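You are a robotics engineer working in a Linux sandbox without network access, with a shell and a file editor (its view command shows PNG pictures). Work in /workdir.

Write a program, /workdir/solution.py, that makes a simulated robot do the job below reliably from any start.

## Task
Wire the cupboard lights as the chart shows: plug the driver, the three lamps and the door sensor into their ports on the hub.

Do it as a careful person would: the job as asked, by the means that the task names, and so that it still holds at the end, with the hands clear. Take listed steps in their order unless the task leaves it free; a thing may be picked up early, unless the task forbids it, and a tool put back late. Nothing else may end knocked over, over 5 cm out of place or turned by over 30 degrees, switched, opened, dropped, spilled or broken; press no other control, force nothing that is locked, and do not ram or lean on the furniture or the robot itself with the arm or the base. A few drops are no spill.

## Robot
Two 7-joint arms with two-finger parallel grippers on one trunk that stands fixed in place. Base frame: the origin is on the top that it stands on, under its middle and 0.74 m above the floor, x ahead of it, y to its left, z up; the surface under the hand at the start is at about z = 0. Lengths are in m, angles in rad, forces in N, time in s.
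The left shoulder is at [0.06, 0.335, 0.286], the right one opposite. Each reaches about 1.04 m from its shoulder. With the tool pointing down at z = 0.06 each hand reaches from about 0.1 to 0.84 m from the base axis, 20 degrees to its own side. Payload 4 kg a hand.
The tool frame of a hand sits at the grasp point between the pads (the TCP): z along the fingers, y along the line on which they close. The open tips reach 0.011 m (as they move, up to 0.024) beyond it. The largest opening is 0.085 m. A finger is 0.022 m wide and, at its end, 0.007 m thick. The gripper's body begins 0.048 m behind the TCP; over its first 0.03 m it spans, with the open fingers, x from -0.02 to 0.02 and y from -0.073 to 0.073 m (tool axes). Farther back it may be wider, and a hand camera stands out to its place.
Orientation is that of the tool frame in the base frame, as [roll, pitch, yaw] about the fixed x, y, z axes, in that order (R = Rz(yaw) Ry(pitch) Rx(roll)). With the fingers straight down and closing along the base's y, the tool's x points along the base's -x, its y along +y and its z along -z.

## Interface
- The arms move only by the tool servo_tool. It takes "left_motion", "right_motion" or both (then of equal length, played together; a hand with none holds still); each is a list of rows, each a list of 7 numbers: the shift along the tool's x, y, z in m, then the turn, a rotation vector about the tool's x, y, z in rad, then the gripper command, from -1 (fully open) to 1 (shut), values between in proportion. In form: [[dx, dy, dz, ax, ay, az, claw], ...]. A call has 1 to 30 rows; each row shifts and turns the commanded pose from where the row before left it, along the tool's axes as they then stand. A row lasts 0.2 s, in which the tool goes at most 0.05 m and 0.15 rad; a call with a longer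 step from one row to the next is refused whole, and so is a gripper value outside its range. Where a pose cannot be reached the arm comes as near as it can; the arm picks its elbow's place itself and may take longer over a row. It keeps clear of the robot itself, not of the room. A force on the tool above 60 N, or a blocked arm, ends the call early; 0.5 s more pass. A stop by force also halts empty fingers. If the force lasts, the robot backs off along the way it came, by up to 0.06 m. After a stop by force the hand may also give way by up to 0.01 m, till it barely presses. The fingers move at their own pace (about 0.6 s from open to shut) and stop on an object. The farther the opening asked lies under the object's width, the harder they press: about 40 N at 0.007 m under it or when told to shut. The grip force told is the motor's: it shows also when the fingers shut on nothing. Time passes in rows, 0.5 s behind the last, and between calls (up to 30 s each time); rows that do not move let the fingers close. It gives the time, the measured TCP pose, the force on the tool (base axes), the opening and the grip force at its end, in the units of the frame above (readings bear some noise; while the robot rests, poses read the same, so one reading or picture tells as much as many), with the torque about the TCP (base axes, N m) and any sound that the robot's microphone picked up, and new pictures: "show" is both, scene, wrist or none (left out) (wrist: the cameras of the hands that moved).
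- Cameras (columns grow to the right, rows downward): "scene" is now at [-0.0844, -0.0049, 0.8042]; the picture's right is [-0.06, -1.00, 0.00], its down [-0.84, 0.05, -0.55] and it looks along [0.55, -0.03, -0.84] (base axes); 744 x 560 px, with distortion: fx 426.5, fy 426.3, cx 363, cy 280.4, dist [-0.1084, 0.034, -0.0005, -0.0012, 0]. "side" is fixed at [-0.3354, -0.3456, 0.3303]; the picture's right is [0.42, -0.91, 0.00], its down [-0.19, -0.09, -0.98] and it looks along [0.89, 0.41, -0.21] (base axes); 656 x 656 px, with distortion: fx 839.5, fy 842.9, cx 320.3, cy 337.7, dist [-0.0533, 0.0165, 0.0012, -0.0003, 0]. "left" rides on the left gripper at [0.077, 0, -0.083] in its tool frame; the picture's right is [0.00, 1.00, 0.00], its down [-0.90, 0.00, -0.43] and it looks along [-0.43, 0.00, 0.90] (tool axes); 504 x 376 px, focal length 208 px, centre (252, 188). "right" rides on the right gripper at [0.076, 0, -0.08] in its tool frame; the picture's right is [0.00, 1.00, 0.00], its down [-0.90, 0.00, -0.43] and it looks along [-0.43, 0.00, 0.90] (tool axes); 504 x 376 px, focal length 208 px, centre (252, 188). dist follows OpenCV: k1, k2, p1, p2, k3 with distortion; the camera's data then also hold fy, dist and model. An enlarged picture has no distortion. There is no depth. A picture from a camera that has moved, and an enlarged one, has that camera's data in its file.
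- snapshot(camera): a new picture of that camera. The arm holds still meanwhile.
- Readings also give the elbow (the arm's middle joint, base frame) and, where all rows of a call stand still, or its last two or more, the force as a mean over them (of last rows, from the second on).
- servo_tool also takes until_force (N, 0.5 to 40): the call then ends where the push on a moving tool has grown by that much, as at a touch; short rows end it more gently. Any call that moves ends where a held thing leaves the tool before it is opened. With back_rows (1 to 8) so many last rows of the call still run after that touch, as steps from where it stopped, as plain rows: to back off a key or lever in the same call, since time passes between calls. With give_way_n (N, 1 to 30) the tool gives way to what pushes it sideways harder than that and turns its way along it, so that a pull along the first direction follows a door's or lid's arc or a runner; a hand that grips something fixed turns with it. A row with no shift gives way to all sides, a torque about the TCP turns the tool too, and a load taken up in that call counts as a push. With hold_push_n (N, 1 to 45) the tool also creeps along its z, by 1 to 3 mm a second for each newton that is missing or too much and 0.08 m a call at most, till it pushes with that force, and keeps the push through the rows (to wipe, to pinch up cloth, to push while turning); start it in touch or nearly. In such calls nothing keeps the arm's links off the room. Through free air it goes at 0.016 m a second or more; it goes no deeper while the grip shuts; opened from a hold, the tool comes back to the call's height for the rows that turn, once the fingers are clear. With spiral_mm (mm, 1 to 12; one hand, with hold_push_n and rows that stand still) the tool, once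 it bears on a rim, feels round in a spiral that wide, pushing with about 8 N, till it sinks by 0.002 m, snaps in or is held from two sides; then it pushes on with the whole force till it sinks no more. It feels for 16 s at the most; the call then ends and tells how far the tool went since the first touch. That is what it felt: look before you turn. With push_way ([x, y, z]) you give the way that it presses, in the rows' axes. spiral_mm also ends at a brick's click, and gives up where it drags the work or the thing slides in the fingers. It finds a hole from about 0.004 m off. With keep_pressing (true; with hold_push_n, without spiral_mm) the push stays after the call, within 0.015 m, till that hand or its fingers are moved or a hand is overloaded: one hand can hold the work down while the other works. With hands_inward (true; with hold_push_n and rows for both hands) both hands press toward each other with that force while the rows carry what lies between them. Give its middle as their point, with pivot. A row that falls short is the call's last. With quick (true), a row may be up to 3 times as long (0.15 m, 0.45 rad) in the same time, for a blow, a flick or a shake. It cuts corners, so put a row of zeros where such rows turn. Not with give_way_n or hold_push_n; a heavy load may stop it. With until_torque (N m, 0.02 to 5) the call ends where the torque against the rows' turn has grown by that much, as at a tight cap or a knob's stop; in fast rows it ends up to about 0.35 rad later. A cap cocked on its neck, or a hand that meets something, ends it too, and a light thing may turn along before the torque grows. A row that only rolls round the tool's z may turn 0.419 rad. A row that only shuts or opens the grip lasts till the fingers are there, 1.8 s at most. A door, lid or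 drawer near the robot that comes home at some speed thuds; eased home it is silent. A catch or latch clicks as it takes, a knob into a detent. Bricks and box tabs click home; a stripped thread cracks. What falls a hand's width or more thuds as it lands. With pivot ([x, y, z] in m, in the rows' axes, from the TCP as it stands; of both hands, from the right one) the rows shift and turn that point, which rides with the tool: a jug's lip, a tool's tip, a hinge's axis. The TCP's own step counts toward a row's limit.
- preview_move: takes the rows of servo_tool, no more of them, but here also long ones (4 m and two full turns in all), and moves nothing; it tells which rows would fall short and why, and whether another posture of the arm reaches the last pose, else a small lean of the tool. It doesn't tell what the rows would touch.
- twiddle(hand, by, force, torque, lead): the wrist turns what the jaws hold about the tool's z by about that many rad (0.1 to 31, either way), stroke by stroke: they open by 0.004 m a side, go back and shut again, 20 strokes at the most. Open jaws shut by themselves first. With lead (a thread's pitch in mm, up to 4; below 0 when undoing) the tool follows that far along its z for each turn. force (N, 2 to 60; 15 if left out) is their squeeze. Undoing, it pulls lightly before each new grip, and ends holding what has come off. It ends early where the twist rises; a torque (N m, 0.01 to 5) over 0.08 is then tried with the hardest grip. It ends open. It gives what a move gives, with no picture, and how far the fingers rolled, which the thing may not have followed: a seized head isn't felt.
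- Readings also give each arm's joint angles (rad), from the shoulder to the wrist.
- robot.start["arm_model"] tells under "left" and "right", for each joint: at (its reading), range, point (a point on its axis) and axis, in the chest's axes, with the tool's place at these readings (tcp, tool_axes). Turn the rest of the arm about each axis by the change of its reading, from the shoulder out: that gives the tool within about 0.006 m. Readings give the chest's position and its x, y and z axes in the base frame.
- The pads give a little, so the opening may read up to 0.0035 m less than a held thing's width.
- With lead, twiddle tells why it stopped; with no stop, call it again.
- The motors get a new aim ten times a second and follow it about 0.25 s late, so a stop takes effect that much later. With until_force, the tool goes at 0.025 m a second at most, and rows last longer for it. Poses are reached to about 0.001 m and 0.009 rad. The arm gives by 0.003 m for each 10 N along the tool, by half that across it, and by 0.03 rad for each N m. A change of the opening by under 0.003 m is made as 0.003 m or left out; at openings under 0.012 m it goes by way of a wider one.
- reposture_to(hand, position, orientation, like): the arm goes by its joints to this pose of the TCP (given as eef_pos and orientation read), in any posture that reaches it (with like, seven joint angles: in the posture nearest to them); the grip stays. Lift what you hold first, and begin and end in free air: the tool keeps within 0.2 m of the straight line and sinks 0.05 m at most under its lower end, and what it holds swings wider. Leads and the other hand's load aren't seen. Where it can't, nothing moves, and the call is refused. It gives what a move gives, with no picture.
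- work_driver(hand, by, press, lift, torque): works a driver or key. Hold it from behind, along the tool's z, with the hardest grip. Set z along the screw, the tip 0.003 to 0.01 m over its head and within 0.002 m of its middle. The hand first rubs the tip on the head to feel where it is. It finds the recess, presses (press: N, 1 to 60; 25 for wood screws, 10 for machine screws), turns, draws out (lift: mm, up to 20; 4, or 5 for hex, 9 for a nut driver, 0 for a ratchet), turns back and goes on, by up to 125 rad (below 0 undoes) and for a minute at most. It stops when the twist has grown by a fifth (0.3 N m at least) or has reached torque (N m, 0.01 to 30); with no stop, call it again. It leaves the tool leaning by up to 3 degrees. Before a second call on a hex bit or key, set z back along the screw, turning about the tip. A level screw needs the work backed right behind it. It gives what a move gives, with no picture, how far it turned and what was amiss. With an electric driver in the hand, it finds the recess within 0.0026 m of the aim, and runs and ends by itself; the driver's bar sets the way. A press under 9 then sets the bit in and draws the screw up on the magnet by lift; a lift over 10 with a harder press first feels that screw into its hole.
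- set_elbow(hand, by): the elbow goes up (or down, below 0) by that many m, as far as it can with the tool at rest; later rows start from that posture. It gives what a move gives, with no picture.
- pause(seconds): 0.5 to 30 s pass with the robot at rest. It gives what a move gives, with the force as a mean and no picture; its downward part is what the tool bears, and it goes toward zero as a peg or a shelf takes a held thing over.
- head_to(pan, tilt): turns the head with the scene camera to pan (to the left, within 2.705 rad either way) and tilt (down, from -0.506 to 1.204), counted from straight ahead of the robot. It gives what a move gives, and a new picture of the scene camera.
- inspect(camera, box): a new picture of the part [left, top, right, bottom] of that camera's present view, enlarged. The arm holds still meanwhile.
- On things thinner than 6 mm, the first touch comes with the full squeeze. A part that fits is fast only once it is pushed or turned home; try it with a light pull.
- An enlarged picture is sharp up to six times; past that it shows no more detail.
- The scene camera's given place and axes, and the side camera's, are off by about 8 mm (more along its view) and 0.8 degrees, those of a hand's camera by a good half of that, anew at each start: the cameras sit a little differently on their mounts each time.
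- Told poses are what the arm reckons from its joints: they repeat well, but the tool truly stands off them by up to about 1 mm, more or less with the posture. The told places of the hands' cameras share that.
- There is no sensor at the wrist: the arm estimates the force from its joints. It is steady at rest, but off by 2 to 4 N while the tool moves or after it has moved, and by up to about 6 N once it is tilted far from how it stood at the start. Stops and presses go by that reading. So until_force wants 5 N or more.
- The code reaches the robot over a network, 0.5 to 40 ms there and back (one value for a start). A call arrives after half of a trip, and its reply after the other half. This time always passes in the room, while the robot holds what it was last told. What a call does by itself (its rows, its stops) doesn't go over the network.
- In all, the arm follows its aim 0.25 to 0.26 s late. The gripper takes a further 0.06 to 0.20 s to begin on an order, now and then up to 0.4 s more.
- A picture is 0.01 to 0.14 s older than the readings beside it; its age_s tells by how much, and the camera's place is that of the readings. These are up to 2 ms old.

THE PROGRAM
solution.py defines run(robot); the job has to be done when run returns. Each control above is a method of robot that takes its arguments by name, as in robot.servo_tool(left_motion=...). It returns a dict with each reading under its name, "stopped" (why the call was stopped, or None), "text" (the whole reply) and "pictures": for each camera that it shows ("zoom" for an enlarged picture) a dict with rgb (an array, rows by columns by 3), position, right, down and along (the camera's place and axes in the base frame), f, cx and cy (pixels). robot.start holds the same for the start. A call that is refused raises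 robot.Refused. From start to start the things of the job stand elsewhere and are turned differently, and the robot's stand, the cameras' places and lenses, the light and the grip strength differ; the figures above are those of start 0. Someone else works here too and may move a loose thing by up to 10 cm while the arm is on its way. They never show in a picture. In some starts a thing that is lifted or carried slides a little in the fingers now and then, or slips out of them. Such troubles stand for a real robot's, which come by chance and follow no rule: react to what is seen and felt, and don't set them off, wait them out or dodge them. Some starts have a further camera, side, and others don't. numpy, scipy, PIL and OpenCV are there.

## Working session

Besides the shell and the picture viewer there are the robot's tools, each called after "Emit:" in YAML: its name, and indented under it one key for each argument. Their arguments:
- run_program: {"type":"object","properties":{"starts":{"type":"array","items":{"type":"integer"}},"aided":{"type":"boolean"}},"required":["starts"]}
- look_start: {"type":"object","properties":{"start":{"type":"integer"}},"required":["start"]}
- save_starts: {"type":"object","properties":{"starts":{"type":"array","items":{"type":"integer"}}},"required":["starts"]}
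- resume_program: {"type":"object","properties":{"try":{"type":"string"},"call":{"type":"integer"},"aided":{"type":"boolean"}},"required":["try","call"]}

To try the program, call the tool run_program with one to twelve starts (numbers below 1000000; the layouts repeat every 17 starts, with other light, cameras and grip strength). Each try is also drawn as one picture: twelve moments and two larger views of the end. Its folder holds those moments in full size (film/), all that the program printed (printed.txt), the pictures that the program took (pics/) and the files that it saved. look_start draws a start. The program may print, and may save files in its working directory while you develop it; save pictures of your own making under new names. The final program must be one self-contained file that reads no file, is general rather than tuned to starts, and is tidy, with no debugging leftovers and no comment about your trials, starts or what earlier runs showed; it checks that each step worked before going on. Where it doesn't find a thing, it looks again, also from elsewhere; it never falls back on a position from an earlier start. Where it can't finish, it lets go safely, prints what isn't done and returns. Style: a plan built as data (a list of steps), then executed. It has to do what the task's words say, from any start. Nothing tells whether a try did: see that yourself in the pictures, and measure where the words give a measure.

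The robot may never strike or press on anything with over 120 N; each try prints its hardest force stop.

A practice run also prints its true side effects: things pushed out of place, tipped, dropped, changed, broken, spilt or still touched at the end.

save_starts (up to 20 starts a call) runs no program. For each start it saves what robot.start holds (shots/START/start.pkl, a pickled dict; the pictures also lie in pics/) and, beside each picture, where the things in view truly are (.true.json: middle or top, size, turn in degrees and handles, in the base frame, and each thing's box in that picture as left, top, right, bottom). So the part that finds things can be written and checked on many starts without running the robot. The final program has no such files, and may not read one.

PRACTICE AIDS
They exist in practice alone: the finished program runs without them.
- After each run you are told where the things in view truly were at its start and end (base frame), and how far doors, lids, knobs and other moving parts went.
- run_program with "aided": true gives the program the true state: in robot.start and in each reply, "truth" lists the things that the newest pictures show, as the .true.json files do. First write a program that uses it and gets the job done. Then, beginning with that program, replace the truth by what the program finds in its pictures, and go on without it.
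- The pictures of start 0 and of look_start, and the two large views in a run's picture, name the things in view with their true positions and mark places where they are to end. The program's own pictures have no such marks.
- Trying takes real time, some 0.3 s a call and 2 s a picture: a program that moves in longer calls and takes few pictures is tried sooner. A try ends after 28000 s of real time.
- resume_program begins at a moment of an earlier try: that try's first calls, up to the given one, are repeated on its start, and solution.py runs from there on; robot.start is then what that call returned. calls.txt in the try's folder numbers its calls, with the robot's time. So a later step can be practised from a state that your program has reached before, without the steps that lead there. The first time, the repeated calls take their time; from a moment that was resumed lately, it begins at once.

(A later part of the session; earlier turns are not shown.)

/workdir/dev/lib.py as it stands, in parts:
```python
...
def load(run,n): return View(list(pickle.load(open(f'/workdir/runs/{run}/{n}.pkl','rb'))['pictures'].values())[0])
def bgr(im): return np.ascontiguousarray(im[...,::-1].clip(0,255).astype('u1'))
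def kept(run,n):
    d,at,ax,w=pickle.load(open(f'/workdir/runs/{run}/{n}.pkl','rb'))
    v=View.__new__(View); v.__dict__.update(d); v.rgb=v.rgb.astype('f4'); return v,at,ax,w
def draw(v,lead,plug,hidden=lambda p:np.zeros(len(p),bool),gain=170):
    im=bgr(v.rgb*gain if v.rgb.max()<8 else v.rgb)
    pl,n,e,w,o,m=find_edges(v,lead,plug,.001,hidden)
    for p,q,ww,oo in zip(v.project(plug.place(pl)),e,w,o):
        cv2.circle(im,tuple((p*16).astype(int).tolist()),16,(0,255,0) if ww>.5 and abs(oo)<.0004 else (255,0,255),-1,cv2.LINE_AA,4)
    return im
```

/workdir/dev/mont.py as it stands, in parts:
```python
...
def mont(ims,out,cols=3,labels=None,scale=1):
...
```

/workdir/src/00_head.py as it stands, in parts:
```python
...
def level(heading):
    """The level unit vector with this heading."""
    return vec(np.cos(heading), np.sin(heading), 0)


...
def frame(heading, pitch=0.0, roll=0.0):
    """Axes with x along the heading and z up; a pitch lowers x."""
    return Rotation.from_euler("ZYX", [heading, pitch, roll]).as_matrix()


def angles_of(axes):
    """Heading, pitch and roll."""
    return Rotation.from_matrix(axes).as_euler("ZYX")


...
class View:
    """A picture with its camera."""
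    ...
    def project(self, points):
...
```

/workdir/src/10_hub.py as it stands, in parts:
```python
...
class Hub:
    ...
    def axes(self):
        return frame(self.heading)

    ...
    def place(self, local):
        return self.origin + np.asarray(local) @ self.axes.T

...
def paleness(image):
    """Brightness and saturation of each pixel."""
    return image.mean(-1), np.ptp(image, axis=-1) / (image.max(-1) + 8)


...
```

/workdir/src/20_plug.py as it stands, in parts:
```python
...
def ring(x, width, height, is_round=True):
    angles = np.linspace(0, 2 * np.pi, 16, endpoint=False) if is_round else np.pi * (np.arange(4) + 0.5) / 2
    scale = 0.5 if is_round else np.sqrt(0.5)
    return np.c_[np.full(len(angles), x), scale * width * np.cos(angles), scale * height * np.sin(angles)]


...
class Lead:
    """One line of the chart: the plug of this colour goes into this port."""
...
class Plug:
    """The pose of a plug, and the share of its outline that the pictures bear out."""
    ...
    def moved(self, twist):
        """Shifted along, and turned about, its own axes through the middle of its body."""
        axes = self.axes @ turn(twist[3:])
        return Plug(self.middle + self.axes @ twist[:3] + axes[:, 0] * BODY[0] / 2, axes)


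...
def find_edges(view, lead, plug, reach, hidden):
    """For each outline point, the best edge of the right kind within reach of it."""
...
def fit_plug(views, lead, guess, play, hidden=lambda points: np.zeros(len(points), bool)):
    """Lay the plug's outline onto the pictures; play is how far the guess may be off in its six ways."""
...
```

```bash
cd /workdir; cat src/20_plug.py src/40_hand.py
```

```text
# ---------------------------------------------------------------- the plugs

# Hue (degrees), its tolerance and the least saturation, with the board taken as white.
HUES = {"red": (2, 16, 0.45), "yellow": (44, 6.5, 0.52), "green": (126, 35, 0.22), "blue": (221, 25, 0.33)}
COLOURS = ("black", *HUES)
BODY = vec(0.028, 0.016, 0.014)
# Length, width, height and whether it is round, for the nose that each port takes.
NOSES = {"IN": (0.009, 0.012, 0.0045, False), "S": (0.014, 0.0035, 0.0035, True)}
BARREL = (0.010, 0.0055, 0.0055, True)


def likeness(rgb, colour):
    """How much each white-balanced pixel is of this colour, 0 to 1."""
    hsv = cv2.cvtColor(np.ascontiguousarray(rgb, np.float32), cv2.COLOR_RGB2HSV)
    if colour == "black":
        return np.clip((0.55 - hsv[..., 2]) / 0.2, 0, 1) * np.clip((0.35 - hsv[..., 1]) / 0.15, 0, 1)
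    hue, tolerance, least = HUES[colour]
    off = (hsv[..., 0] - hue + 180) % 360 - 180
    return np.exp(-(off / tolerance) ** 4) * np.clip((hsv[..., 1] - least) / 0.15 + 0.5, 0, 1)


def ring(x, width, height, is_round=True):
    angles = np.linspace(0, 2 * np.pi, 16, endpoint=False) if is_round else np.pi * (np.arange(4) + 0.5) / 2
    scale = 0.5 if is_round else np.sqrt(0.5)
    return np.c_[np.full(len(angles), x), scale * width * np.cos(angles), scale * height * np.sin(angles)]


def plug_parts(nose):
    """Corner points of body, boot and nose. Origin amid the body's front, x along the nose, z up."""
    radius = 0.0015
    ways = np.array([w for w in np.ndindex(3, 3, 3) if w != (1, 1, 1)]) - 1.0
    ball = radius * ways / np.linalg.norm(ways, axis=1)[:, None]
    corners = (np.array(list(np.ndindex(2, 2, 2))) - 0.5) * (BODY - 2 * radius) - (BODY[0] / 2, 0, 0)
    length, width, height, is_round = nose
    tip = 0.6 * width if is_round else width
    return [(corners[:, None] + ball).reshape(-1, 3),
            np.r_[ring(-BODY[0], 0.0072, 0.0072), ring(-BODY[0] - 0.010, 0.0048, 0.0048)],
            np.r_[ring(0, width, height, is_round), ring(length - 0.0015, width, height, is_round),
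                  ring(length, tip, 0.6 * height, is_round)]]


@dataclass
class Lead:
    """One line of the chart: the plug of this colour goes into this port."""
    colour: str
    port: str
    last_seen: np.ndarray = None

    def __post_init__(self):
        self.index = PORTS.index(self.port)
        nose = NOSES.get(self.port, BARREL)
        self.nose_length, self.is_round = nose[0], nose[3]
        self.parts = plug_parts(nose)

    def __str__(self):
        return f"the {self.colour} plug (port {self.port})"


@dataclass
class Plug:
    """The pose of a plug, and the share of its outline that the pictures bear out."""
    at: np.ndarray
    axes: np.ndarray
    match: float = 0.0

    @property
    def heading(self):
        return heading_of(self.axes[:, 0])

    @property
    def middle(self):
        return self.place(vec(-BODY[0] / 2, 0, 0))

    def place(self, local):
        return self.at + np.asarray(local) @ self.axes.T

    def moved(self, twist):
        """Shifted along, and turned about, its own axes through the middle of its body."""
        axes = self.axes @ turn(twist[3:])
        return Plug(self.middle + self.axes @ twist[:3] + axes[:, 0] * BODY[0] / 2, axes)


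def outline(view, lead, plug):
    """Points on the plug's outline as this view has it: their places, their outward normals, and which are metal."""
    pixels = [view.project(plug.place(part)).astype(np.float32) for part in lead.parts]
    orders = [cv2.convexHull(p, returnPoints=False)[:, 0] for p in pixels]
    spacing = 0.0007 * view.f[0] / np.linalg.norm(plug.at - view.at)
    places, normals, metal = [], [], []
    for k, (part, points, order) in enumerate(zip(lead.parts, pixels, orders)):
        after = np.roll(order, -1)
        edges = points[after] - points[order]
        lengths = np.linalg.norm(edges, axis=1) + 1e-6
        ends = np.cumsum(lengths)
        along = np.arange(spacing / 2, ends[-1], spacing)
        i = np.searchsorted(ends, along)
        share = (1 - (ends[i] - along) / lengths[i])[:, None]
        spots = points[order[i]] + share * edges[i]
        others = [pixels[j][orders[j]] for j in range(3) if j != k]
        free = np.array([all(cv2.pointPolygonTest(hull, (float(u), float(v)), True) < -spacing / 2 for hull in others)
                         for u, v in spots], bool)
        places.append((part[order[i]] + share * (part[after[i]] - part[order[i]]))[free])
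        normals.append((edges[i][:, ::-1] * (1, -1) / lengths[i][:, None])[free])
        metal.append(np.full(free.sum(), k == 2))
    return np.concatenate(places), np.concatenate(normals), np.concatenate(metal)


def find_edges(view, lead, plug, reach, hidden):
    """For each outline point, the best edge of the right kind within reach of it."""
    places, normals, metal = outline(view, lead, plug)
    pixels = view.project(plug.place(places))
    shown = view.holds(pixels) & ~hidden(plug.place(places))
    places, normals, metal, pixels = places[shown], normals[shown], metal[shown], pixels[shown]
    if not len(places):
        return places, normals, pixels, np.zeros(0), np.zeros(0), metal
    scale = view.f[0] / np.linalg.norm(plug.at - view.at)
    gap = int(max(4, 0.0008 * scale))
    offsets = np.arange(-int(2 * reach * scale) - 2 * gap, int(2 * reach * scale) + 2 * gap + 1) / 2
    lines = (pixels[:, None] + offsets[:, None] * normals[:, None]).astype(np.float32)
    colours = cv2.remap(cv2.GaussianBlur(view.rgb, (0, 0), 0.9), lines, None, cv2.INTER_LINEAR,
                        borderMode=cv2.BORDER_REPLICATE)
    inside, outside = np.roll(colours, gap, 1), np.roll(colours, -gap, 1)
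    step = np.linalg.norm(np.gradient(colours, axis=1), axis=2) / ((inside + outside).mean(2) + 0.15)
    if lead.colour == "black":
        gate = np.clip(3 * (1 - (inside.mean(2) + 0.02) / (outside.mean(2) + 0.02)), 0, 1)
        gate *= np.clip((0.35 - np.ptp(inside, axis=2) / (inside.max(2) + 0.1)) / 0.1, 0, 1)
    else:
        gate = np.clip(2 * (likeness(inside, lead.colour) - likeness(outside, lead.colour)), 0, 1)
    gate[metal] = 1
    score = step * gate * np.exp(-(offsets / (reach * scale)) ** 2)
    score[:, :gap] = score[:, -gap:] = 0
    best = score.argmax(1)
    weight = np.clip((step * gate)[np.arange(len(best)), best] / 0.04, 0, 1)
    return places, normals, pixels + offsets[best, None] * normals, weight, offsets[best] / scale, metal


def fit_plug(views, lead, guess, play, hidden=lambda points: np.zeros(len(points), bool)):
    """Lay the plug's outline onto the pictures; play is how far the guess may be off in its six ways."""
    twist = np.zeros(6)
    for reach in (0.005, 0.003, 0.0015, 0.001, 0.0007):
        found = [(view, *find_edges(view, lead, guess.moved(twist), reach, hidden)) for view in views]

        def errors(x):
            plug = guess.moved(x * play)
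            return np.concatenate([x] + [
                weight * (1 - 0.5 * metal) * ((view.project(plug.place(places)) - edges) * normals).sum(1)
                / view.f[0] * np.linalg.norm(guess.at - view.at) / (0.25 * reach)
                for view, places, normals, edges, weight, _, metal in found])

        twist = least_squares(errors, twist / play, loss="cauchy", diff_step=1e-4, max_nfev=12).x * play
    plug = guess.moved(twist)
    shares = []
    for view in views:
        _, _, _, weight, offset, metal = find_edges(view, lead, plug, 0.001, hidden)
        shares.append(((weight > 0.5) & (abs(offset) < 0.0004))[~metal].mean() if (~metal).sum() > 20 else 0.0)
    plug.match = min(shares)
    return plug


# ---------------------------------------------------------------- the hand

TOOL = np.diag([1.0, -1.0, -1.0])   # the hand's own frame is the tool's turned over: x to the camera, z to the wrist
FULL_OPENING = 0.085
FINGERTIP = 0.024                   # under the TCP, with the fingers nearly shut
PAD_HALF_WIDTH = 0.011


class Hand:
    """The right hand and its camera."""

    def __init__(self, robot):
        self.robot = robot
        self.reading = robot.start
        self.claw = -1.0
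        camera = View(robot.start["pictures"]["right"])
        self.camera_at, self.camera_axes = (camera.at - self.at) @ self.axes, self.axes.T @ camera.axes
        self.picture_size = vec(*camera.rgb.shape[1::-1])
        self.lens = camera.f, camera.centre
        self.mount = np.zeros(6)        # the camera's mounting error, found from the hub
        self.white = np.ones(3, np.float32)
        arm = robot.start["arm_model"]["right"]
        shoulder, elbow, wrist = np.array(arm["point"])[[1, 3, 5]]
        self.shoulder = vec(*robot.start["chest position"]) + shoulder
        self.span = np.linalg.norm(elbow - shoulder) + np.linalg.norm(wrist - elbow) - 0.014
        self.length = np.linalg.norm(wrist - arm["tcp"])

    @property
    def at(self):
        return vec(*self.reading["right_eef_pos"])

    @property
    def axes(self):
        return Rotation.from_euler("xyz", self.reading["right_orientation"]).as_matrix() @ TOOL

    @property
    def width(self):
        return self.reading["right_width"]

    @property
    def force(self):
        return vec(*self.reading["right_wrist_force"])

    def bearing(self, point):
        return heading_of(point - self.shoulder)

    def within_reach(self, at, axes):
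        """These axes, with the wrist leant toward the shoulder as far as a distant point needs."""
        hinge = np.cross(level(self.bearing(at)), UP)
        for lean in np.radians(np.arange(46)):
            leant = turn(hinge * lean) @ axes
            if np.linalg.norm(at + self.length * leant[:, 2] - self.shoulder) < self.span:
                return leant
        raise Trouble("it is out of reach")

    def rows_to(self, at, axes, step):
        """Rows of a straight move that turns the way round which the last joint allows."""
        start, end = angles_of(self.axes), angles_of(axes)
        for angles, near in ((start, self.bearing(self.at) + self.reading["right_joint angles"][6]),
                             (end, self.bearing(at))):
            angles[0] = near + wrap(angles[0] - near)
        count = int(np.ceil(max(1, np.linalg.norm(at - self.at) / step, np.linalg.norm(end - start) / 0.12)))
        rows, before = [], self.axes @ TOOL
        for angles in np.linspace(start, end, count + 1)[1:]:
            after = frame(*angles) @ TOOL
            rows.append([*((at - self.at) @ before / count), *Rotation.from_matrix(before.T @ after).as_rotvec()])
            before = after
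        return rows

    def play(self, rows, **options):
        """Run rows with the present grip. Returns why the call was stopped, or None."""
        self.reading = self.robot.servo_tool(right_motion=[[*map(float, row), self.claw] for row in rows], **options)
        return self.reading["stopped"]

    def go(self, at, axes=None, step=0.03, **options):
        """Go straight to a pose. Returns why it was stopped, or None."""
        rows = self.rows_to(at, self.axes if axes is None else axes, step)
        for first in range(0, len(rows), 30):
            stopped = self.play(rows[first:first + 30], **options)
            if stopped:
                return stopped
        return None

    def set_opening(self, opening):
        self.claw = float(np.clip(1 - 2 * opening / FULL_OPENING, -1, 1))
        self.play([np.zeros(6)])

    def placed(self, view):
        """The view with its camera placed by the arm's readings, which the moves go by too."""
        view.at, view.axes = self.at + self.axes @ self.camera_at, self.axes @ self.camera_axes
        view.rgb /= self.white
        return view

    def picture(self, target=None, zoom=1.0):
        """A picture, or an enlarged one round a point, without the mounting error taken out."""
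        if target is None:
            return self.placed(View(self.robot.snapshot(camera="right")["pictures"]["right"]))
        local = (((target - self.at) @ self.axes - self.camera_at) @ self.camera_axes - self.mount[:3]) @ turn(self.mount[3:])
        half = self.picture_size / zoom / 2
        middle = np.clip(local[:2] / max(local[2], 0.01) * self.lens[0] + self.lens[1], half, self.picture_size - half)
        box = [int(round(x)) for x in (*(middle - half), *(middle + half))]
        return self.placed(View(self.robot.inspect(camera="right", box=box)["pictures"]["zoom"]))

    def view(self, target=None, zoom=1.0):
        return self.picture(target, zoom).corrected(self.mount)

    def looking_pose(self, target, heading, elevation, distance):
        """The pose that points the camera at the target from the side of the heading."""
        axes = frame(heading, np.arcsin(-self.camera_axes[2, 2]) - elevation)
        camera = target + distance * (np.cos(elevation) * level(heading) + np.sin(elevation) * UP)
        return camera - axes @ self.camera_at, axes
```

```bash
cd /workdir; cat dev/lib.py dev/exp.py dev/mont.py solution.py; ls runs/006_start0; nproc
```

```text
import glob,pickle,sys
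for f in sorted(glob.glob('/workdir/src/*.py')): exec(compile(open(f).read(),f,'exec'))
sys.path.insert(0,'/workdir/dev')
from mont import mont
np.set_printoptions(precision=2,suppress=True,linewidth=200)
def load(run,n): return View(list(pickle.load(open(f'/workdir/runs/{run}/{n}.pkl','rb'))['pictures'].values())[0])
def bgr(im): return np.ascontiguousarray(im[...,::-1].clip(0,255).astype('u1'))
def kept(run,n):
    d,at,ax,w=pickle.load(open(f'/workdir/runs/{run}/{n}.pkl','rb'))
    v=View.__new__(View); v.__dict__.update(d); v.rgb=v.rgb.astype('f4'); return v,at,ax,w
def draw(v,lead,plug,hidden=lambda p:np.zeros(len(p),bool),gain=170):
    im=bgr(v.rgb*gain if v.rgb.max()<8 else v.rgb)
    pl,n,e,w,o,m=find_edges(v,lead,plug,.001,hidden)
    for p,q,ww,oo in zip(v.project(plug.place(pl)),e,w,o):
        cv2.circle(im,tuple((p*16).astype(int).tolist()),16,(0,255,0) if ww>.5 and abs(oo)<.0004 else (255,0,255),-1,cv2.LINE_AA,4)
    return im
from lib import *
import time
LOG=open('log.txt','w')
R=np.radians
def log(*a): print(*a,file=LOG,flush=True)
def brief(h,tag=''):
    o=h.reading
    log(tag,'t',o['t'],'p',h.at*1e3,np.degrees(angles_of(h.axes)),'F',h.force,'w',o['right_width'],[l[:75] for l in o['text'].split('\n') if not l.startswith(('t:','left_','right_','chest','head ','right joints'))])
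def keep(h,tag,*a):
    v=h.view(*a); pickle.dump((v.__dict__|{'rgb':v.rgb.astype('u1')},h.at,h.axes,h.width),open(tag+'.pkl','wb')); return v
def survey(robot,h):
    hub=spot_hub(View(robot.start['pictures']['scene']))
    E=np.zeros(6);S=[]
    for (yaw,el,dist,row) in [(90,90,.2,1),(-90,70,.2,1),(-120,45,.19,0),(-90,35,.19,0),(-60,45,.19,0),(0,65,.19,0),(90,75,.16,0)]:
        tg=hub.place(LABEL_PLACES.mean(0) if el>50 else vec(0,0,0))
        h.go(*h.looking_pose(tg,hub.heading+R(yaw),R(el),dist)); 
        v=h.picture(tg,1.45); 
        if row: mk=list(zip(LABEL_PLACES,find_label_row(v.corrected(E),hub)))
        else: mk=hub_marks(v.corrected(E),hub)
        S.append((v,mk)); hub,E,m=fit_hub(S,hub,E); h.mount=E
    S=[(v,hub_marks(v.corrected(E),hub)) for v,_ in S]
    hub,E,m=fit_hub(S,hub,E)
    log([len(x[1]) for x in S],hub.origin*1e3,np.degrees(hub.heading),E*1e3,m)
    h.mount=E
    return hub
import sys,cv2,numpy as np
def mont(ims,out,cols=3,labels=None,scale=1):
    h=max(i.shape[0] for i in ims); w=max(i.shape[1] for i in ims)
    o=[]
    for k,i in enumerate(ims):
        c=np.zeros((h,w,3),np.uint8); c[:i.shape[0],:i.shape[1]]=i
        if scale!=1: c=cv2.resize(c,None,fx=scale,fy=scale,interpolation=cv2.INTER_CUBIC if scale>1 else cv2.INTER_AREA)
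        if labels: cv2.putText(c,str(labels[k]),(4,14),0,0.45,(0,255,0),1)
        o.append(c)
    while len(o)%cols: o.append(o[0]*0)
    cv2.imwrite(out,np.vstack([np.hstack(o[i:i+cols]) for i in range(0,len(o),cols)]))
if __name__=='__main__':
    cols=int(sys.argv[1]); sc=float(sys.argv[2]); fs=sys.argv[3:]
    mont([cv2.imread(f) for f in fs],'/workdir/v/m.png',cols,[f.split('/')[-1] for f in fs],sc)
import sys
sys.path.insert(0,'/workdir/dev')
from exp import *
def run(robot):
    h=Hand(robot); T={t['name']:t for t in robot.start['truth']}
    d=vec(.40,.26,.46)-robot.start['left_eef_pos']; Rl=Rotation.from_euler('xyz',robot.start['left_orientation']).as_matrix()
    robot.servo_tool(left_motion=[[*map(float,d@Rl/8),0,0,0,-1]]*8)
    hub=survey(robot,h)
    pickle.dump((hub.origin,hub.heading,T),open('cal.pkl','wb'))
    h.set_opening(.024)
    h.go(*h.looking_pose(vec(.5,.26,.15),R(-90),R(25),.40)); keep(h,'chart'); keep(h,'chartz',vec(*T['wiring chart']['centre']),2); brief(h,'chart')
    h.go(vec(.3,-.2,.2),frame(R(25)))
    s=View(robot.start['pictures']['side']); u=s.project(h.at+UP*.02); 
    if s.at[2]<.4: pickle.dump((robot.inspect(camera='side',box=[int(u[0]-70),int(u[1]-70),int(u[0]+70),int(u[1]+70)]),h.at,h.axes),open('side.pkl','wb'))
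    for i,x in enumerate((.25,.68)):
        at=vec(x-.03,-.08,.19); h.go(at,h.within_reach(at,frame(0))); keep(h,'search%d'%i)
    for n,nose in [('driver plug',.009),('left lamp plug',.010),('sensor plug',.014)]:
        t=T[n]; hd=R(t['yaw']+90); c=vec(*t['centre']); d=level(hd)
        front=c+d*(t['size'][2]/2-nose)
        g=front-d*.018; g[2]=.018+.027
        ax=h.within_reach(g+UP*.06,frame(hd)); g=g-UP*.02+ax[:,2]*.02
        h.go(g+UP*.08,h.within_reach(g+UP*.08,ax)); h.go(g+UP*.05,ax); keep(h,n[0]+'_overz',c,4)
        h.go(g+UP*.02); h.go(g,ax,step=.005,until_force=6); brief(h,'down')
        h.set_opening(0); keep(h,n[0]+'_grip',c,4.5)
        h.set_opening(.024); h.go(g+UP*.08,h.within_reach(g+UP*.08,ax))
cal.pkl
calls.txt
chart.pkl
chartz.pkl
d_grip.pkl
d_overz.pkl
film
film.png
l_grip.pkl
l_overz.pkl
log.txt
pics
printed.txt
s_grip.pkl
s_overz.pkl
search0.pkl
search1.pkl
side.pkl
solution.py
2
```

```bash
cd /workdir; cat > dev/t1.py <<'E'
from lib import *
ims=[];lab=[]
for r in ['006_start0','006_start8','006_start16']:
    for n in ['chart','chartz','search0','search1']:
        v,at,ax,w=kept(r,n); ims.append(bgr(v.rgb)); lab.append(r[4:]+n); print(v.rgb.shape,v.f)
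mont(ims,'/workdir/v/m.png',4,lab,0.75)
E
cd dev; python t1.py; cat ../runs/006_start0/log.txt
```

```text
(376, 504, 3) [208.3 208.3]
(376, 504, 3) [416.7 416.7]
(376, 504, 3) [208.3 208.3]
(376, 504, 3) [208.3 208.3]
(376, 504, 3) [208.3 208.3]
(376, 504, 3) [416.7 416.7]
(376, 504, 3) [208.3 208.3]
(376, 504, 3) [208.3 208.3]
(376, 504, 3) [208.3 208.3]
(376, 504, 3) [416.7 416.7]
(376, 504, 3) [208.3 208.3]
(376, 504, 3) [208.3 208.3]
[6, 6, 6, 6, 6, 5, 6] [429.84 -75.11  36.87] -0.0006546464565356585 [ -2.2   -1.92 -14.52   2.08  -4.41  -1.76] 0.10663250999292613
chart t 30.7 p [500.6   5.8 305. ] [-90.3   39.3   -0.26] F [-2.3 -2.4 -0.2] w 0.0243 []
down t 47.1 p [178.6 -86.8  44.7] [-0.97  0.29  0.02] F [-1.6 -0.3  0.9] w 0.0243 []
down t 56.6 p [266.1 -41.8  44.9] [-91.9   -0.11   0.02] F [-0.2 -1.3 -0.2] w 0.0236 []
down t 72.1 p [ 791.5 -102.6   45.1] [169.48  10.77  -5.59] F [-0.4 -1.   2.4] w 0.0236 []
```

View /workdir/v/m.png

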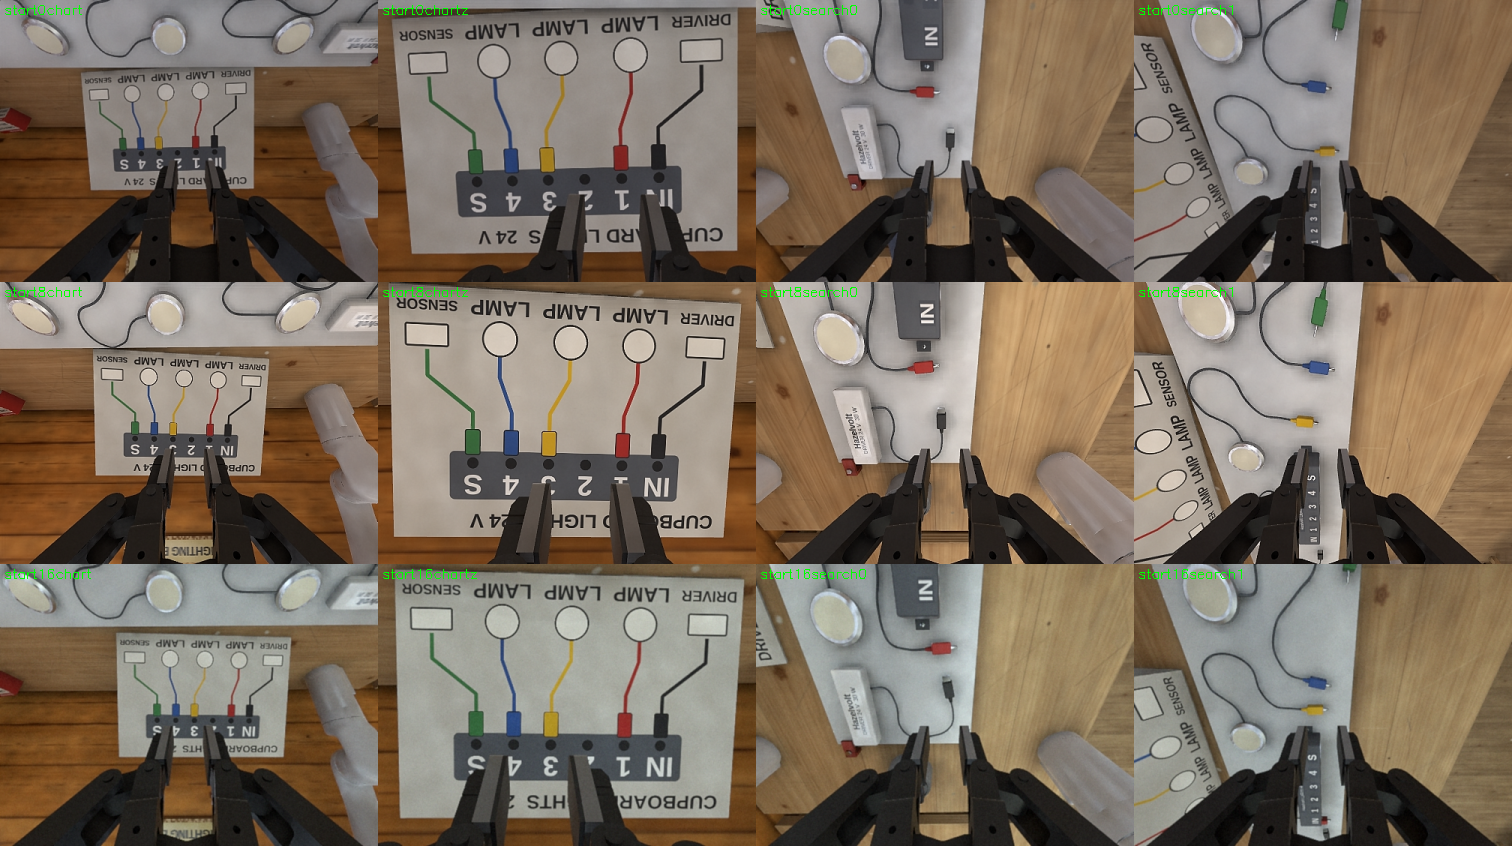

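```bash
cd /workdir; cat > dev/t1.py <<'E'
from lib import *
ims=[];lab=[]
for r in ['006_start0','006_start8','006_start16']:
    for n in ['d_overz','l_overz','s_overz','d_grip','l_grip','s_grip']:
        v,at,ax,w=kept(r,n); ims.append(bgr(v.rgb)); lab.append(r[4:]+n)
mont(ims,'/workdir/v/m.png',6,lab,0.6)
o,at,ax=pickle.load(open('/workdir/runs/006_start0/side.pkl','rb'))
v=View(o['pictures']['zoom']); cv2.imwrite('/workdir/v/s.png',bgr(v.rgb)); print(v.f,np.linalg.norm(at-v.at),v.project(at))
E
cd dev; python t1.py
```

```text
[3894.4 3894.4] 0.6657652739517134 [326.93 449.91]
```

View /workdir/v/m.png

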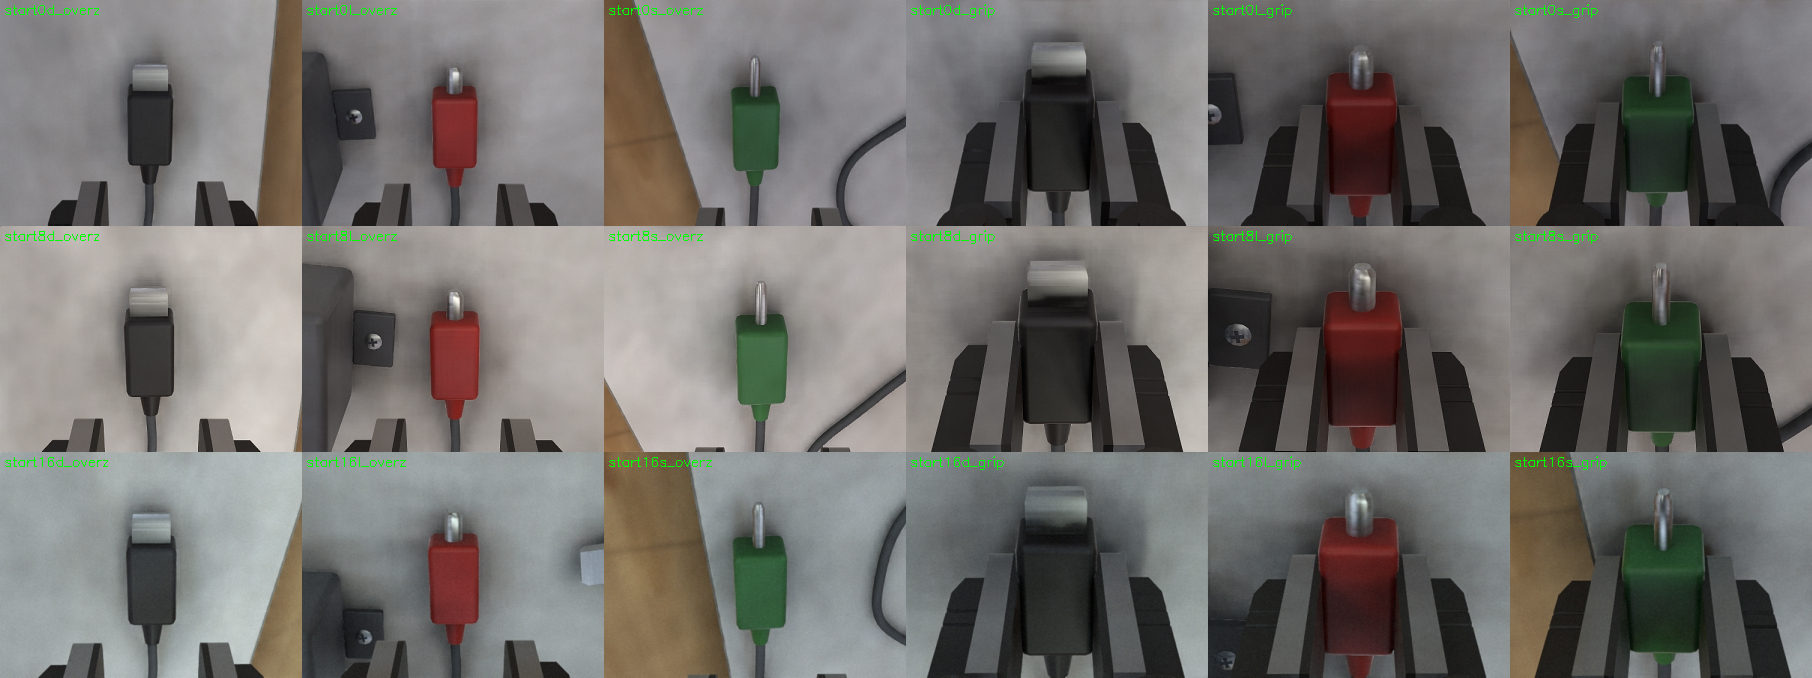

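View /workdir/v/s.png

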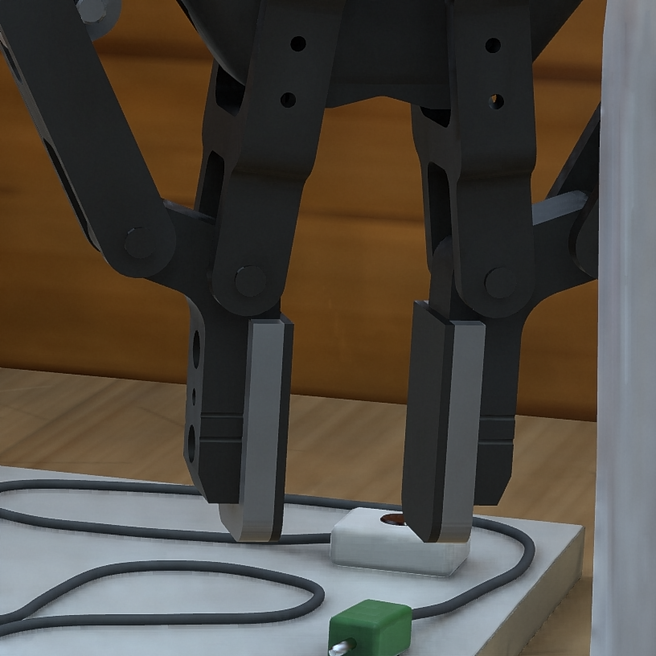

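```bash
cd /workdir; cat > dev/t_dims.py <<'E'
from lib import *
import lib
R=np.radians
def wb(v):
    g,s=paleness(v.rgb); m=(s<.2)&(g>np.percentile(g[s<.2],50)); w=np.median(v.rgb[m],axis=0); v.rgb=v.rgb/w; return v
data=[]
for r in ['006_start0','006_start8','006_start16']:
    o,hd,T=pickle.load(open(f'/workdir/runs/{r}/cal.pkl','rb'))
    for n,col,port in [('driver plug','black','IN'),('left lamp plug','red','1'),('sensor plug','green','S')]:
        t=T[n]; lead=Lead(col,port); h=R(t['yaw']+90); front=vec(*t['centre'])+level(h)*(t['size'][2]/2-lead.nose_length); front[2]=o[2]-.019+.007
        for k in ['overz','grip']:
            v,at,ax,w=kept(r,n[0]+'_'+k); wb(v)
            def hid(p,at=at,ax=ax,k=k):
                l=(p-at)@ax
                return (abs(l[:,1])>.0068)&(l[:,0]<.012) if k=='grip' else np.zeros(len(p),bool)
            data.append((r,n,k,v,lead,Plug(front,frame(h)),hid))
if __name__=='__main__':
  ims=[]
  print(T['driver plug'],T['left lamp plug'])
  for r,n,k,v,lead,g,hid in data:
    p=fit_plug([v],lead,g,vec(.003,.003,1e-5,1e-4,1e-4,.1),hid)
    print(r,n,k,(p.at-g.at)@g.axes*1e3,np.degrees(angles_of(g.axes.T@p.axes)),round(p.match,2))
    if r.endswith('t8'): ims.append(draw(v,lead,p,hid))
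  mont(ims,'/workdir/v/m.png',3,None,1.25)
E
cd dev; python t_dims.py
```

```text
{'name': 'driver plug', 'centre': [0.213, -0.086, 0.025], 'size': [0.016, 0.014, 0.037], 'yaw': -79.0, 'tilt': 90, 'foot_top_z': [0.018, 0.032]} {'name': 'left lamp plug', 'centre': [0.272, -0.081, 0.025], 'size': [0.016, 0.014, 0.038], 'yaw': -177.0, 'tilt': 90, 'foot_top_z': [0.018, 0.032]}
006_start0 driver plug overz [-0.37  0.43 -0.  ] [-0.16 -0.    0.  ] 0.87
006_start0 driver plug grip [-0.31  0.25 -0.  ] [ 0.43 -0.   -0.  ] 0.81
006_start0 left lamp plug overz [-0.38 -0.03 -0.  ] [0.21 0.   0.  ] 0.95
006_start0 left lamp plug grip [-0.96 -0.31 -0.  ] [-0.03 -0.    0.  ] 0.86
006_start0 sensor plug overz [ 0.04  0.25 -0.  ] [ 0.43 -0.   -0.  ] 0.78
006_start0 sensor plug grip [-0.57  1.49 -0.  ] [ 0.88 -0.   -0.  ] 0.82
006_start8 driver plug overz [-0.37  0.65 -0.  ] [ 0.24 -0.    0.  ] 0.87
006_start8 driver plug grip [ 0.01 -0.09 -0.  ] [-0.38 -0.    0.  ] 0.73
006_start8 left lamp plug overz [-0.62 -0.5  -0.  ] [-0.14  0.   -0.  ] 0.98
006_start8 left lamp plug grip [-0.59 -0.47 -0.  ] [-0.14 -0.    0.  ] 0.85
006_start8 sensor plug overz [-0.88 -1.77 -0.  ] [-0.06  0.   -0.  ] 0.94
006_start8 sensor plug grip [-1.7   0.26 -0.  ] [ 0.11  0.   -0.  ] 0.77
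006_start16 driver plug overz [-1.22  0.27 -0.  ] [-0.06 -0.   -0.  ] 0.84
006_start16 driver plug grip [-0.67  0.32 -0.  ] [-0.03  0.   -0.  ] 0.96
006_start16 left lamp plug overz [-0.3 -0.2 -0. ] [0.21 0.   0.  ] 0.92
006_start16 left lamp plug grip [-0.64  0.33 -0.  ] [-0.43 -0.   -0.  ] 0.84
006_start16 sensor plug overz [-0.01 -0.79 -0.  ] [ 0.24 -0.    0.  ] 0.88
006_start16 sensor plug grip [-1.09 -0.38 -0.  ] [ 0.16 -0.   -0.  ] 0.74
```

View /workdir/v/m.png

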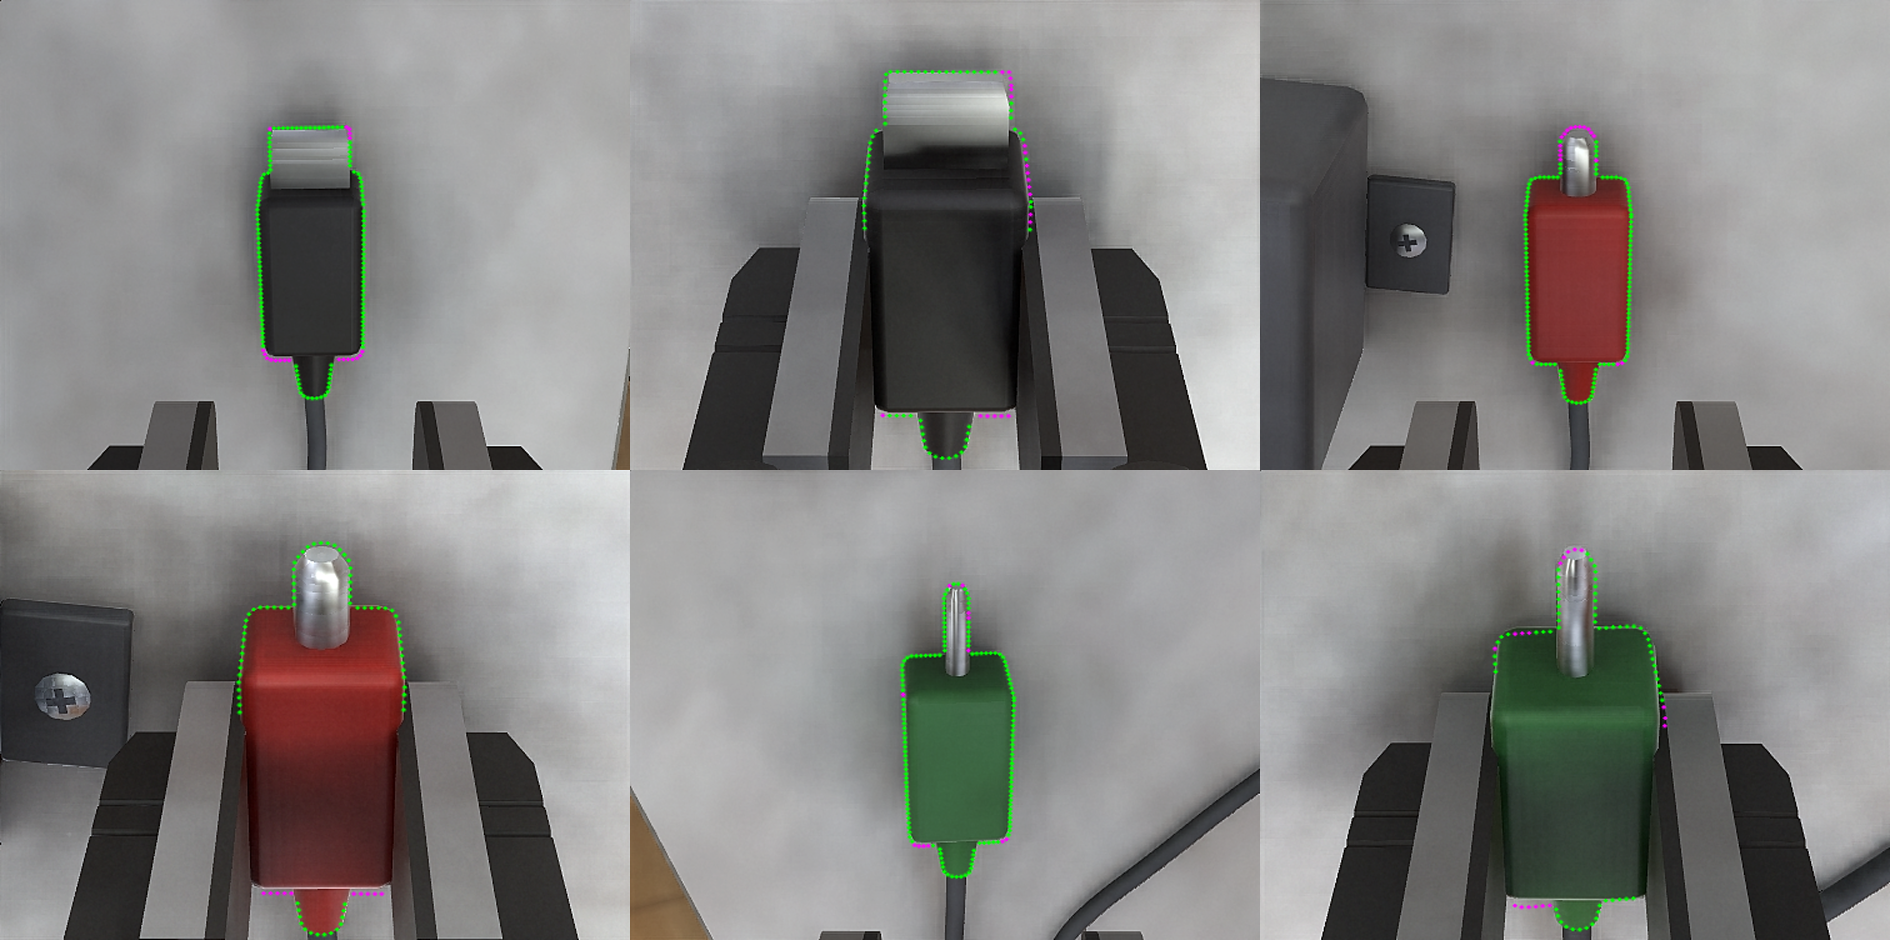

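```bash
cd /workdir; cat > dev/t_dims2.py <<'E'
from t_dims import *
from scipy.optimize import minimize
names='L W H r b0 b1 bl barL barD jackL jackD blL blW blH ch'.split()
P0=np.array([28,16,14,1.5,7.2,4.8,10,10,5.5,14,3.5,9,12,4.5,1.5])
def parts(P,port):
    L,W,H,r,b0,b1,bl,barL,barD,jackL,jackD,blL,blW,blH,ch=P/1e3
    B=vec(L,W,H)
    ways = np.array([w for w in np.ndindex(3, 3, 3) if w != (1, 1, 1)]) - 1.0
    ball = r * ways / np.linalg.norm(ways, axis=1)[:, None]
    corners = (np.array(list(np.ndindex(2, 2, 2))) - 0.5) * (B - 2 * r) - (L / 2, 0, 0)
    length,width,height,is_round={'IN':(blL,blW,blH,False),'S':(jackL,jackD,jackD,True)}.get(port,(barL,barD,barD,True))
    tip = 0.6 * width if is_round else width
    return [(corners[:, None] + ball).reshape(-1, 3), np.r_[ring(-L, b0,b0), ring(-L - bl, b1,b1)],
            np.r_[ring(0, width, height, is_round), ring(length - ch, width, height, is_round), ring(length, tip, 0.6 * height, is_round)]]
def allp(P,port): return np.concatenate(parts(P,port))
P=P0.copy()
poses=[d[5] for d in data]
for it in range(4):
    obs=[]
    for i,(r,n,k,v,lead,g,hid) in enumerate(data):
        lead.parts=parts(P,lead.port)
        poses[i]=p=fit_plug([v],lead,poses[i],vec(.003,.003,1e-5,1e-4,1e-4,.1),hid)
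        pl,nm,e,w,o,m=find_edges(v,lead,p,.001,hid)
        # jacobian of each place wrt P via nearest two vertices
        A=allp(P,lead.port); px=v.project(p.place(A)); q=v.project(p.place(pl))
        J=np.stack([(allp(P+d*1e-3,lead.port)-A)/1e-3 for d in np.eye(len(P))],-1)
        idx=np.linalg.norm(pl[:,None]-A,axis=2).argmin(1)
        obs.append((v,p,pl,nm,e,w,J[idx]))
    def err(x):
        dP=x[:len(P)]; out=[(P+dP-P0)*.3]
        for i,(v,p,pl,nm,e,w,J) in enumerate(obs):
            t=x[len(P)+3*i:][:3]; pp=p.moved(vec(t[0]/1e3,t[1]/1e3,0,0,0,t[2]/100))
            out.append(w*((v.project(pp.place(pl+J@dP))-e)*nm).sum(1)/v.f[0]*np.linalg.norm(p.at-v.at)*1e3/.15)
        return np.concatenate(out)
    f=least_squares(err,np.zeros(len(P)+3*len(obs)),loss='cauchy',max_nfev=15); P=P+f.x[:len(P)]
    print(dict(zip(names,P.round(2).tolist())),round(f.cost),np.mean([p.match for p in poses]))
for i,(r,n,k,v,lead,g,hid) in enumerate(data):
    lead.parts=parts(P,lead.port)
    p=fit_plug([v],lead,poses[i],vec(.003,.003,.003,.1,.1,.1),hid); g=poses[i]
    print(r,n,k,(p.at-g.at)@g.axes*1e3,np.degrees(angles_of(g.axes.T@p.axes)),round(p.match,2))
E
cd dev; time python t_dims2.py
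```

```text
{'L': 27.64, 'W': 15.59, 'H': 13.34, 'r': 1.45, 'b0': 7.69, 'b1': 5.08, 'bl': 10.24, 'barL': 9.38, 'barD': 5.5, 'jackL': 13.56, 'jackD': 2.76, 'blL': 7.44, 'blW': 11.52, 'blH': 14.66, 'ch': 1.7} 443 0.8566100411206699
{'L': 27.44, 'W': 15.55, 'H': 13.53, 'r': 1.41, 'b0': 7.85, 'b1': 5.09, 'bl': 10.36, 'barL': 8.49, 'barD': 5.55, 'jackL': 13.19, 'jackD': 2.47, 'blL': 7.5, 'blW': 11.74, 'blH': 14.51, 'ch': 1.35} 444 0.964625157247963
{'L': 27.33, 'W': 15.55, 'H': 13.67, 'r': 1.38, 'b0': 7.97, 'b1': 5.06, 'bl': 10.44, 'barL': 8.13, 'barD': 5.56, 'jackL': 13.16, 'jackD': 2.3, 'blL': 7.85, 'blW': 11.74, 'blH': 11.46, 'ch': 0.97} 440 0.9637090978885019
{'L': 27.29, 'W': 15.53, 'H': 13.66, 'r': 1.35, 'b0': 8.02, 'b1': 5.03, 'bl': 10.46, 'barL': 7.99, 'barD': 5.55, 'jackL': 13.23, 'jackD': 2.26, 'blL': 7.83, 'blW': 11.76, 'blH': 11.98, 'ch': 1.04} 428 0.965490013488108
006_start0 driver plug overz [0.14 0.01 0.56] [ 0.01 -0.78 -0.04] 1.0
006_start0 driver plug grip [-0.11 -0.    0.05] [-0.01 -0.43 -0.09] 0.97
006_start0 left lamp plug overz [0.18 0.01 0.55] [ 0.06 -0.42 -0.11] 1.0
006_start0 left lamp plug grip [-0.03 -0.02 -0.05] [-0.06  0.03  0.76] 1.0
006_start0 sensor plug overz [-0.01  0.01 -0.06] [ 0.03  0.3  -0.49] 0.98
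006_start0 sensor plug grip [0.43 0.3  0.4 ] [ 0.44 -0.33 -4.8 ] 0.97
006_start8 driver plug overz [ 0.34 -0.01  1.  ] [-0.02 -0.98  0.11] 1.0
006_start8 driver plug grip [-0.23  0.02 -0.16] [-0.   -0.25  0.56] 0.98
006_start8 left lamp plug overz [ 0.54 -0.    1.25] [ 0.03 -0.6  -0.39] 1.0
006_start8 left lamp plug grip [-0.01 -0.06  0.06] [-0.09 -0.02  1.37] 1.0
006_start8 sensor plug overz [0.37 0.04 0.47] [-0.02  0.36 -0.69] 0.98
006_start8 sensor plug grip [2.52 0.43 2.88] [ 0.66 -2.04 -6.82] 0.97
006_start16 driver plug overz [0.   0.   0.07] [-0.   -0.08  0.05] 0.97
006_start16 driver plug grip [-0.04  0.01 -0.38] [0.   1.2  0.24] 1.0
006_start16 left lamp plug overz [ 0.19 -0.02  0.52] [-0.04 -0.36 -0.24] 1.0
006_start16 left lamp plug grip [0.25 0.09 0.99] [ 0.2  -2.05 -1.71] 0.94
006_start16 sensor plug overz [-0.27 -0.03 -0.34] [-0.01 -0.16  0.68] 0.99
006_start16 sensor plug grip [1.9  0.46 2.39] [ 0.76 -2.41 -5.84] 0.97
real	0m10.200s
user	0m14.477s
sys	0m0.068s
```

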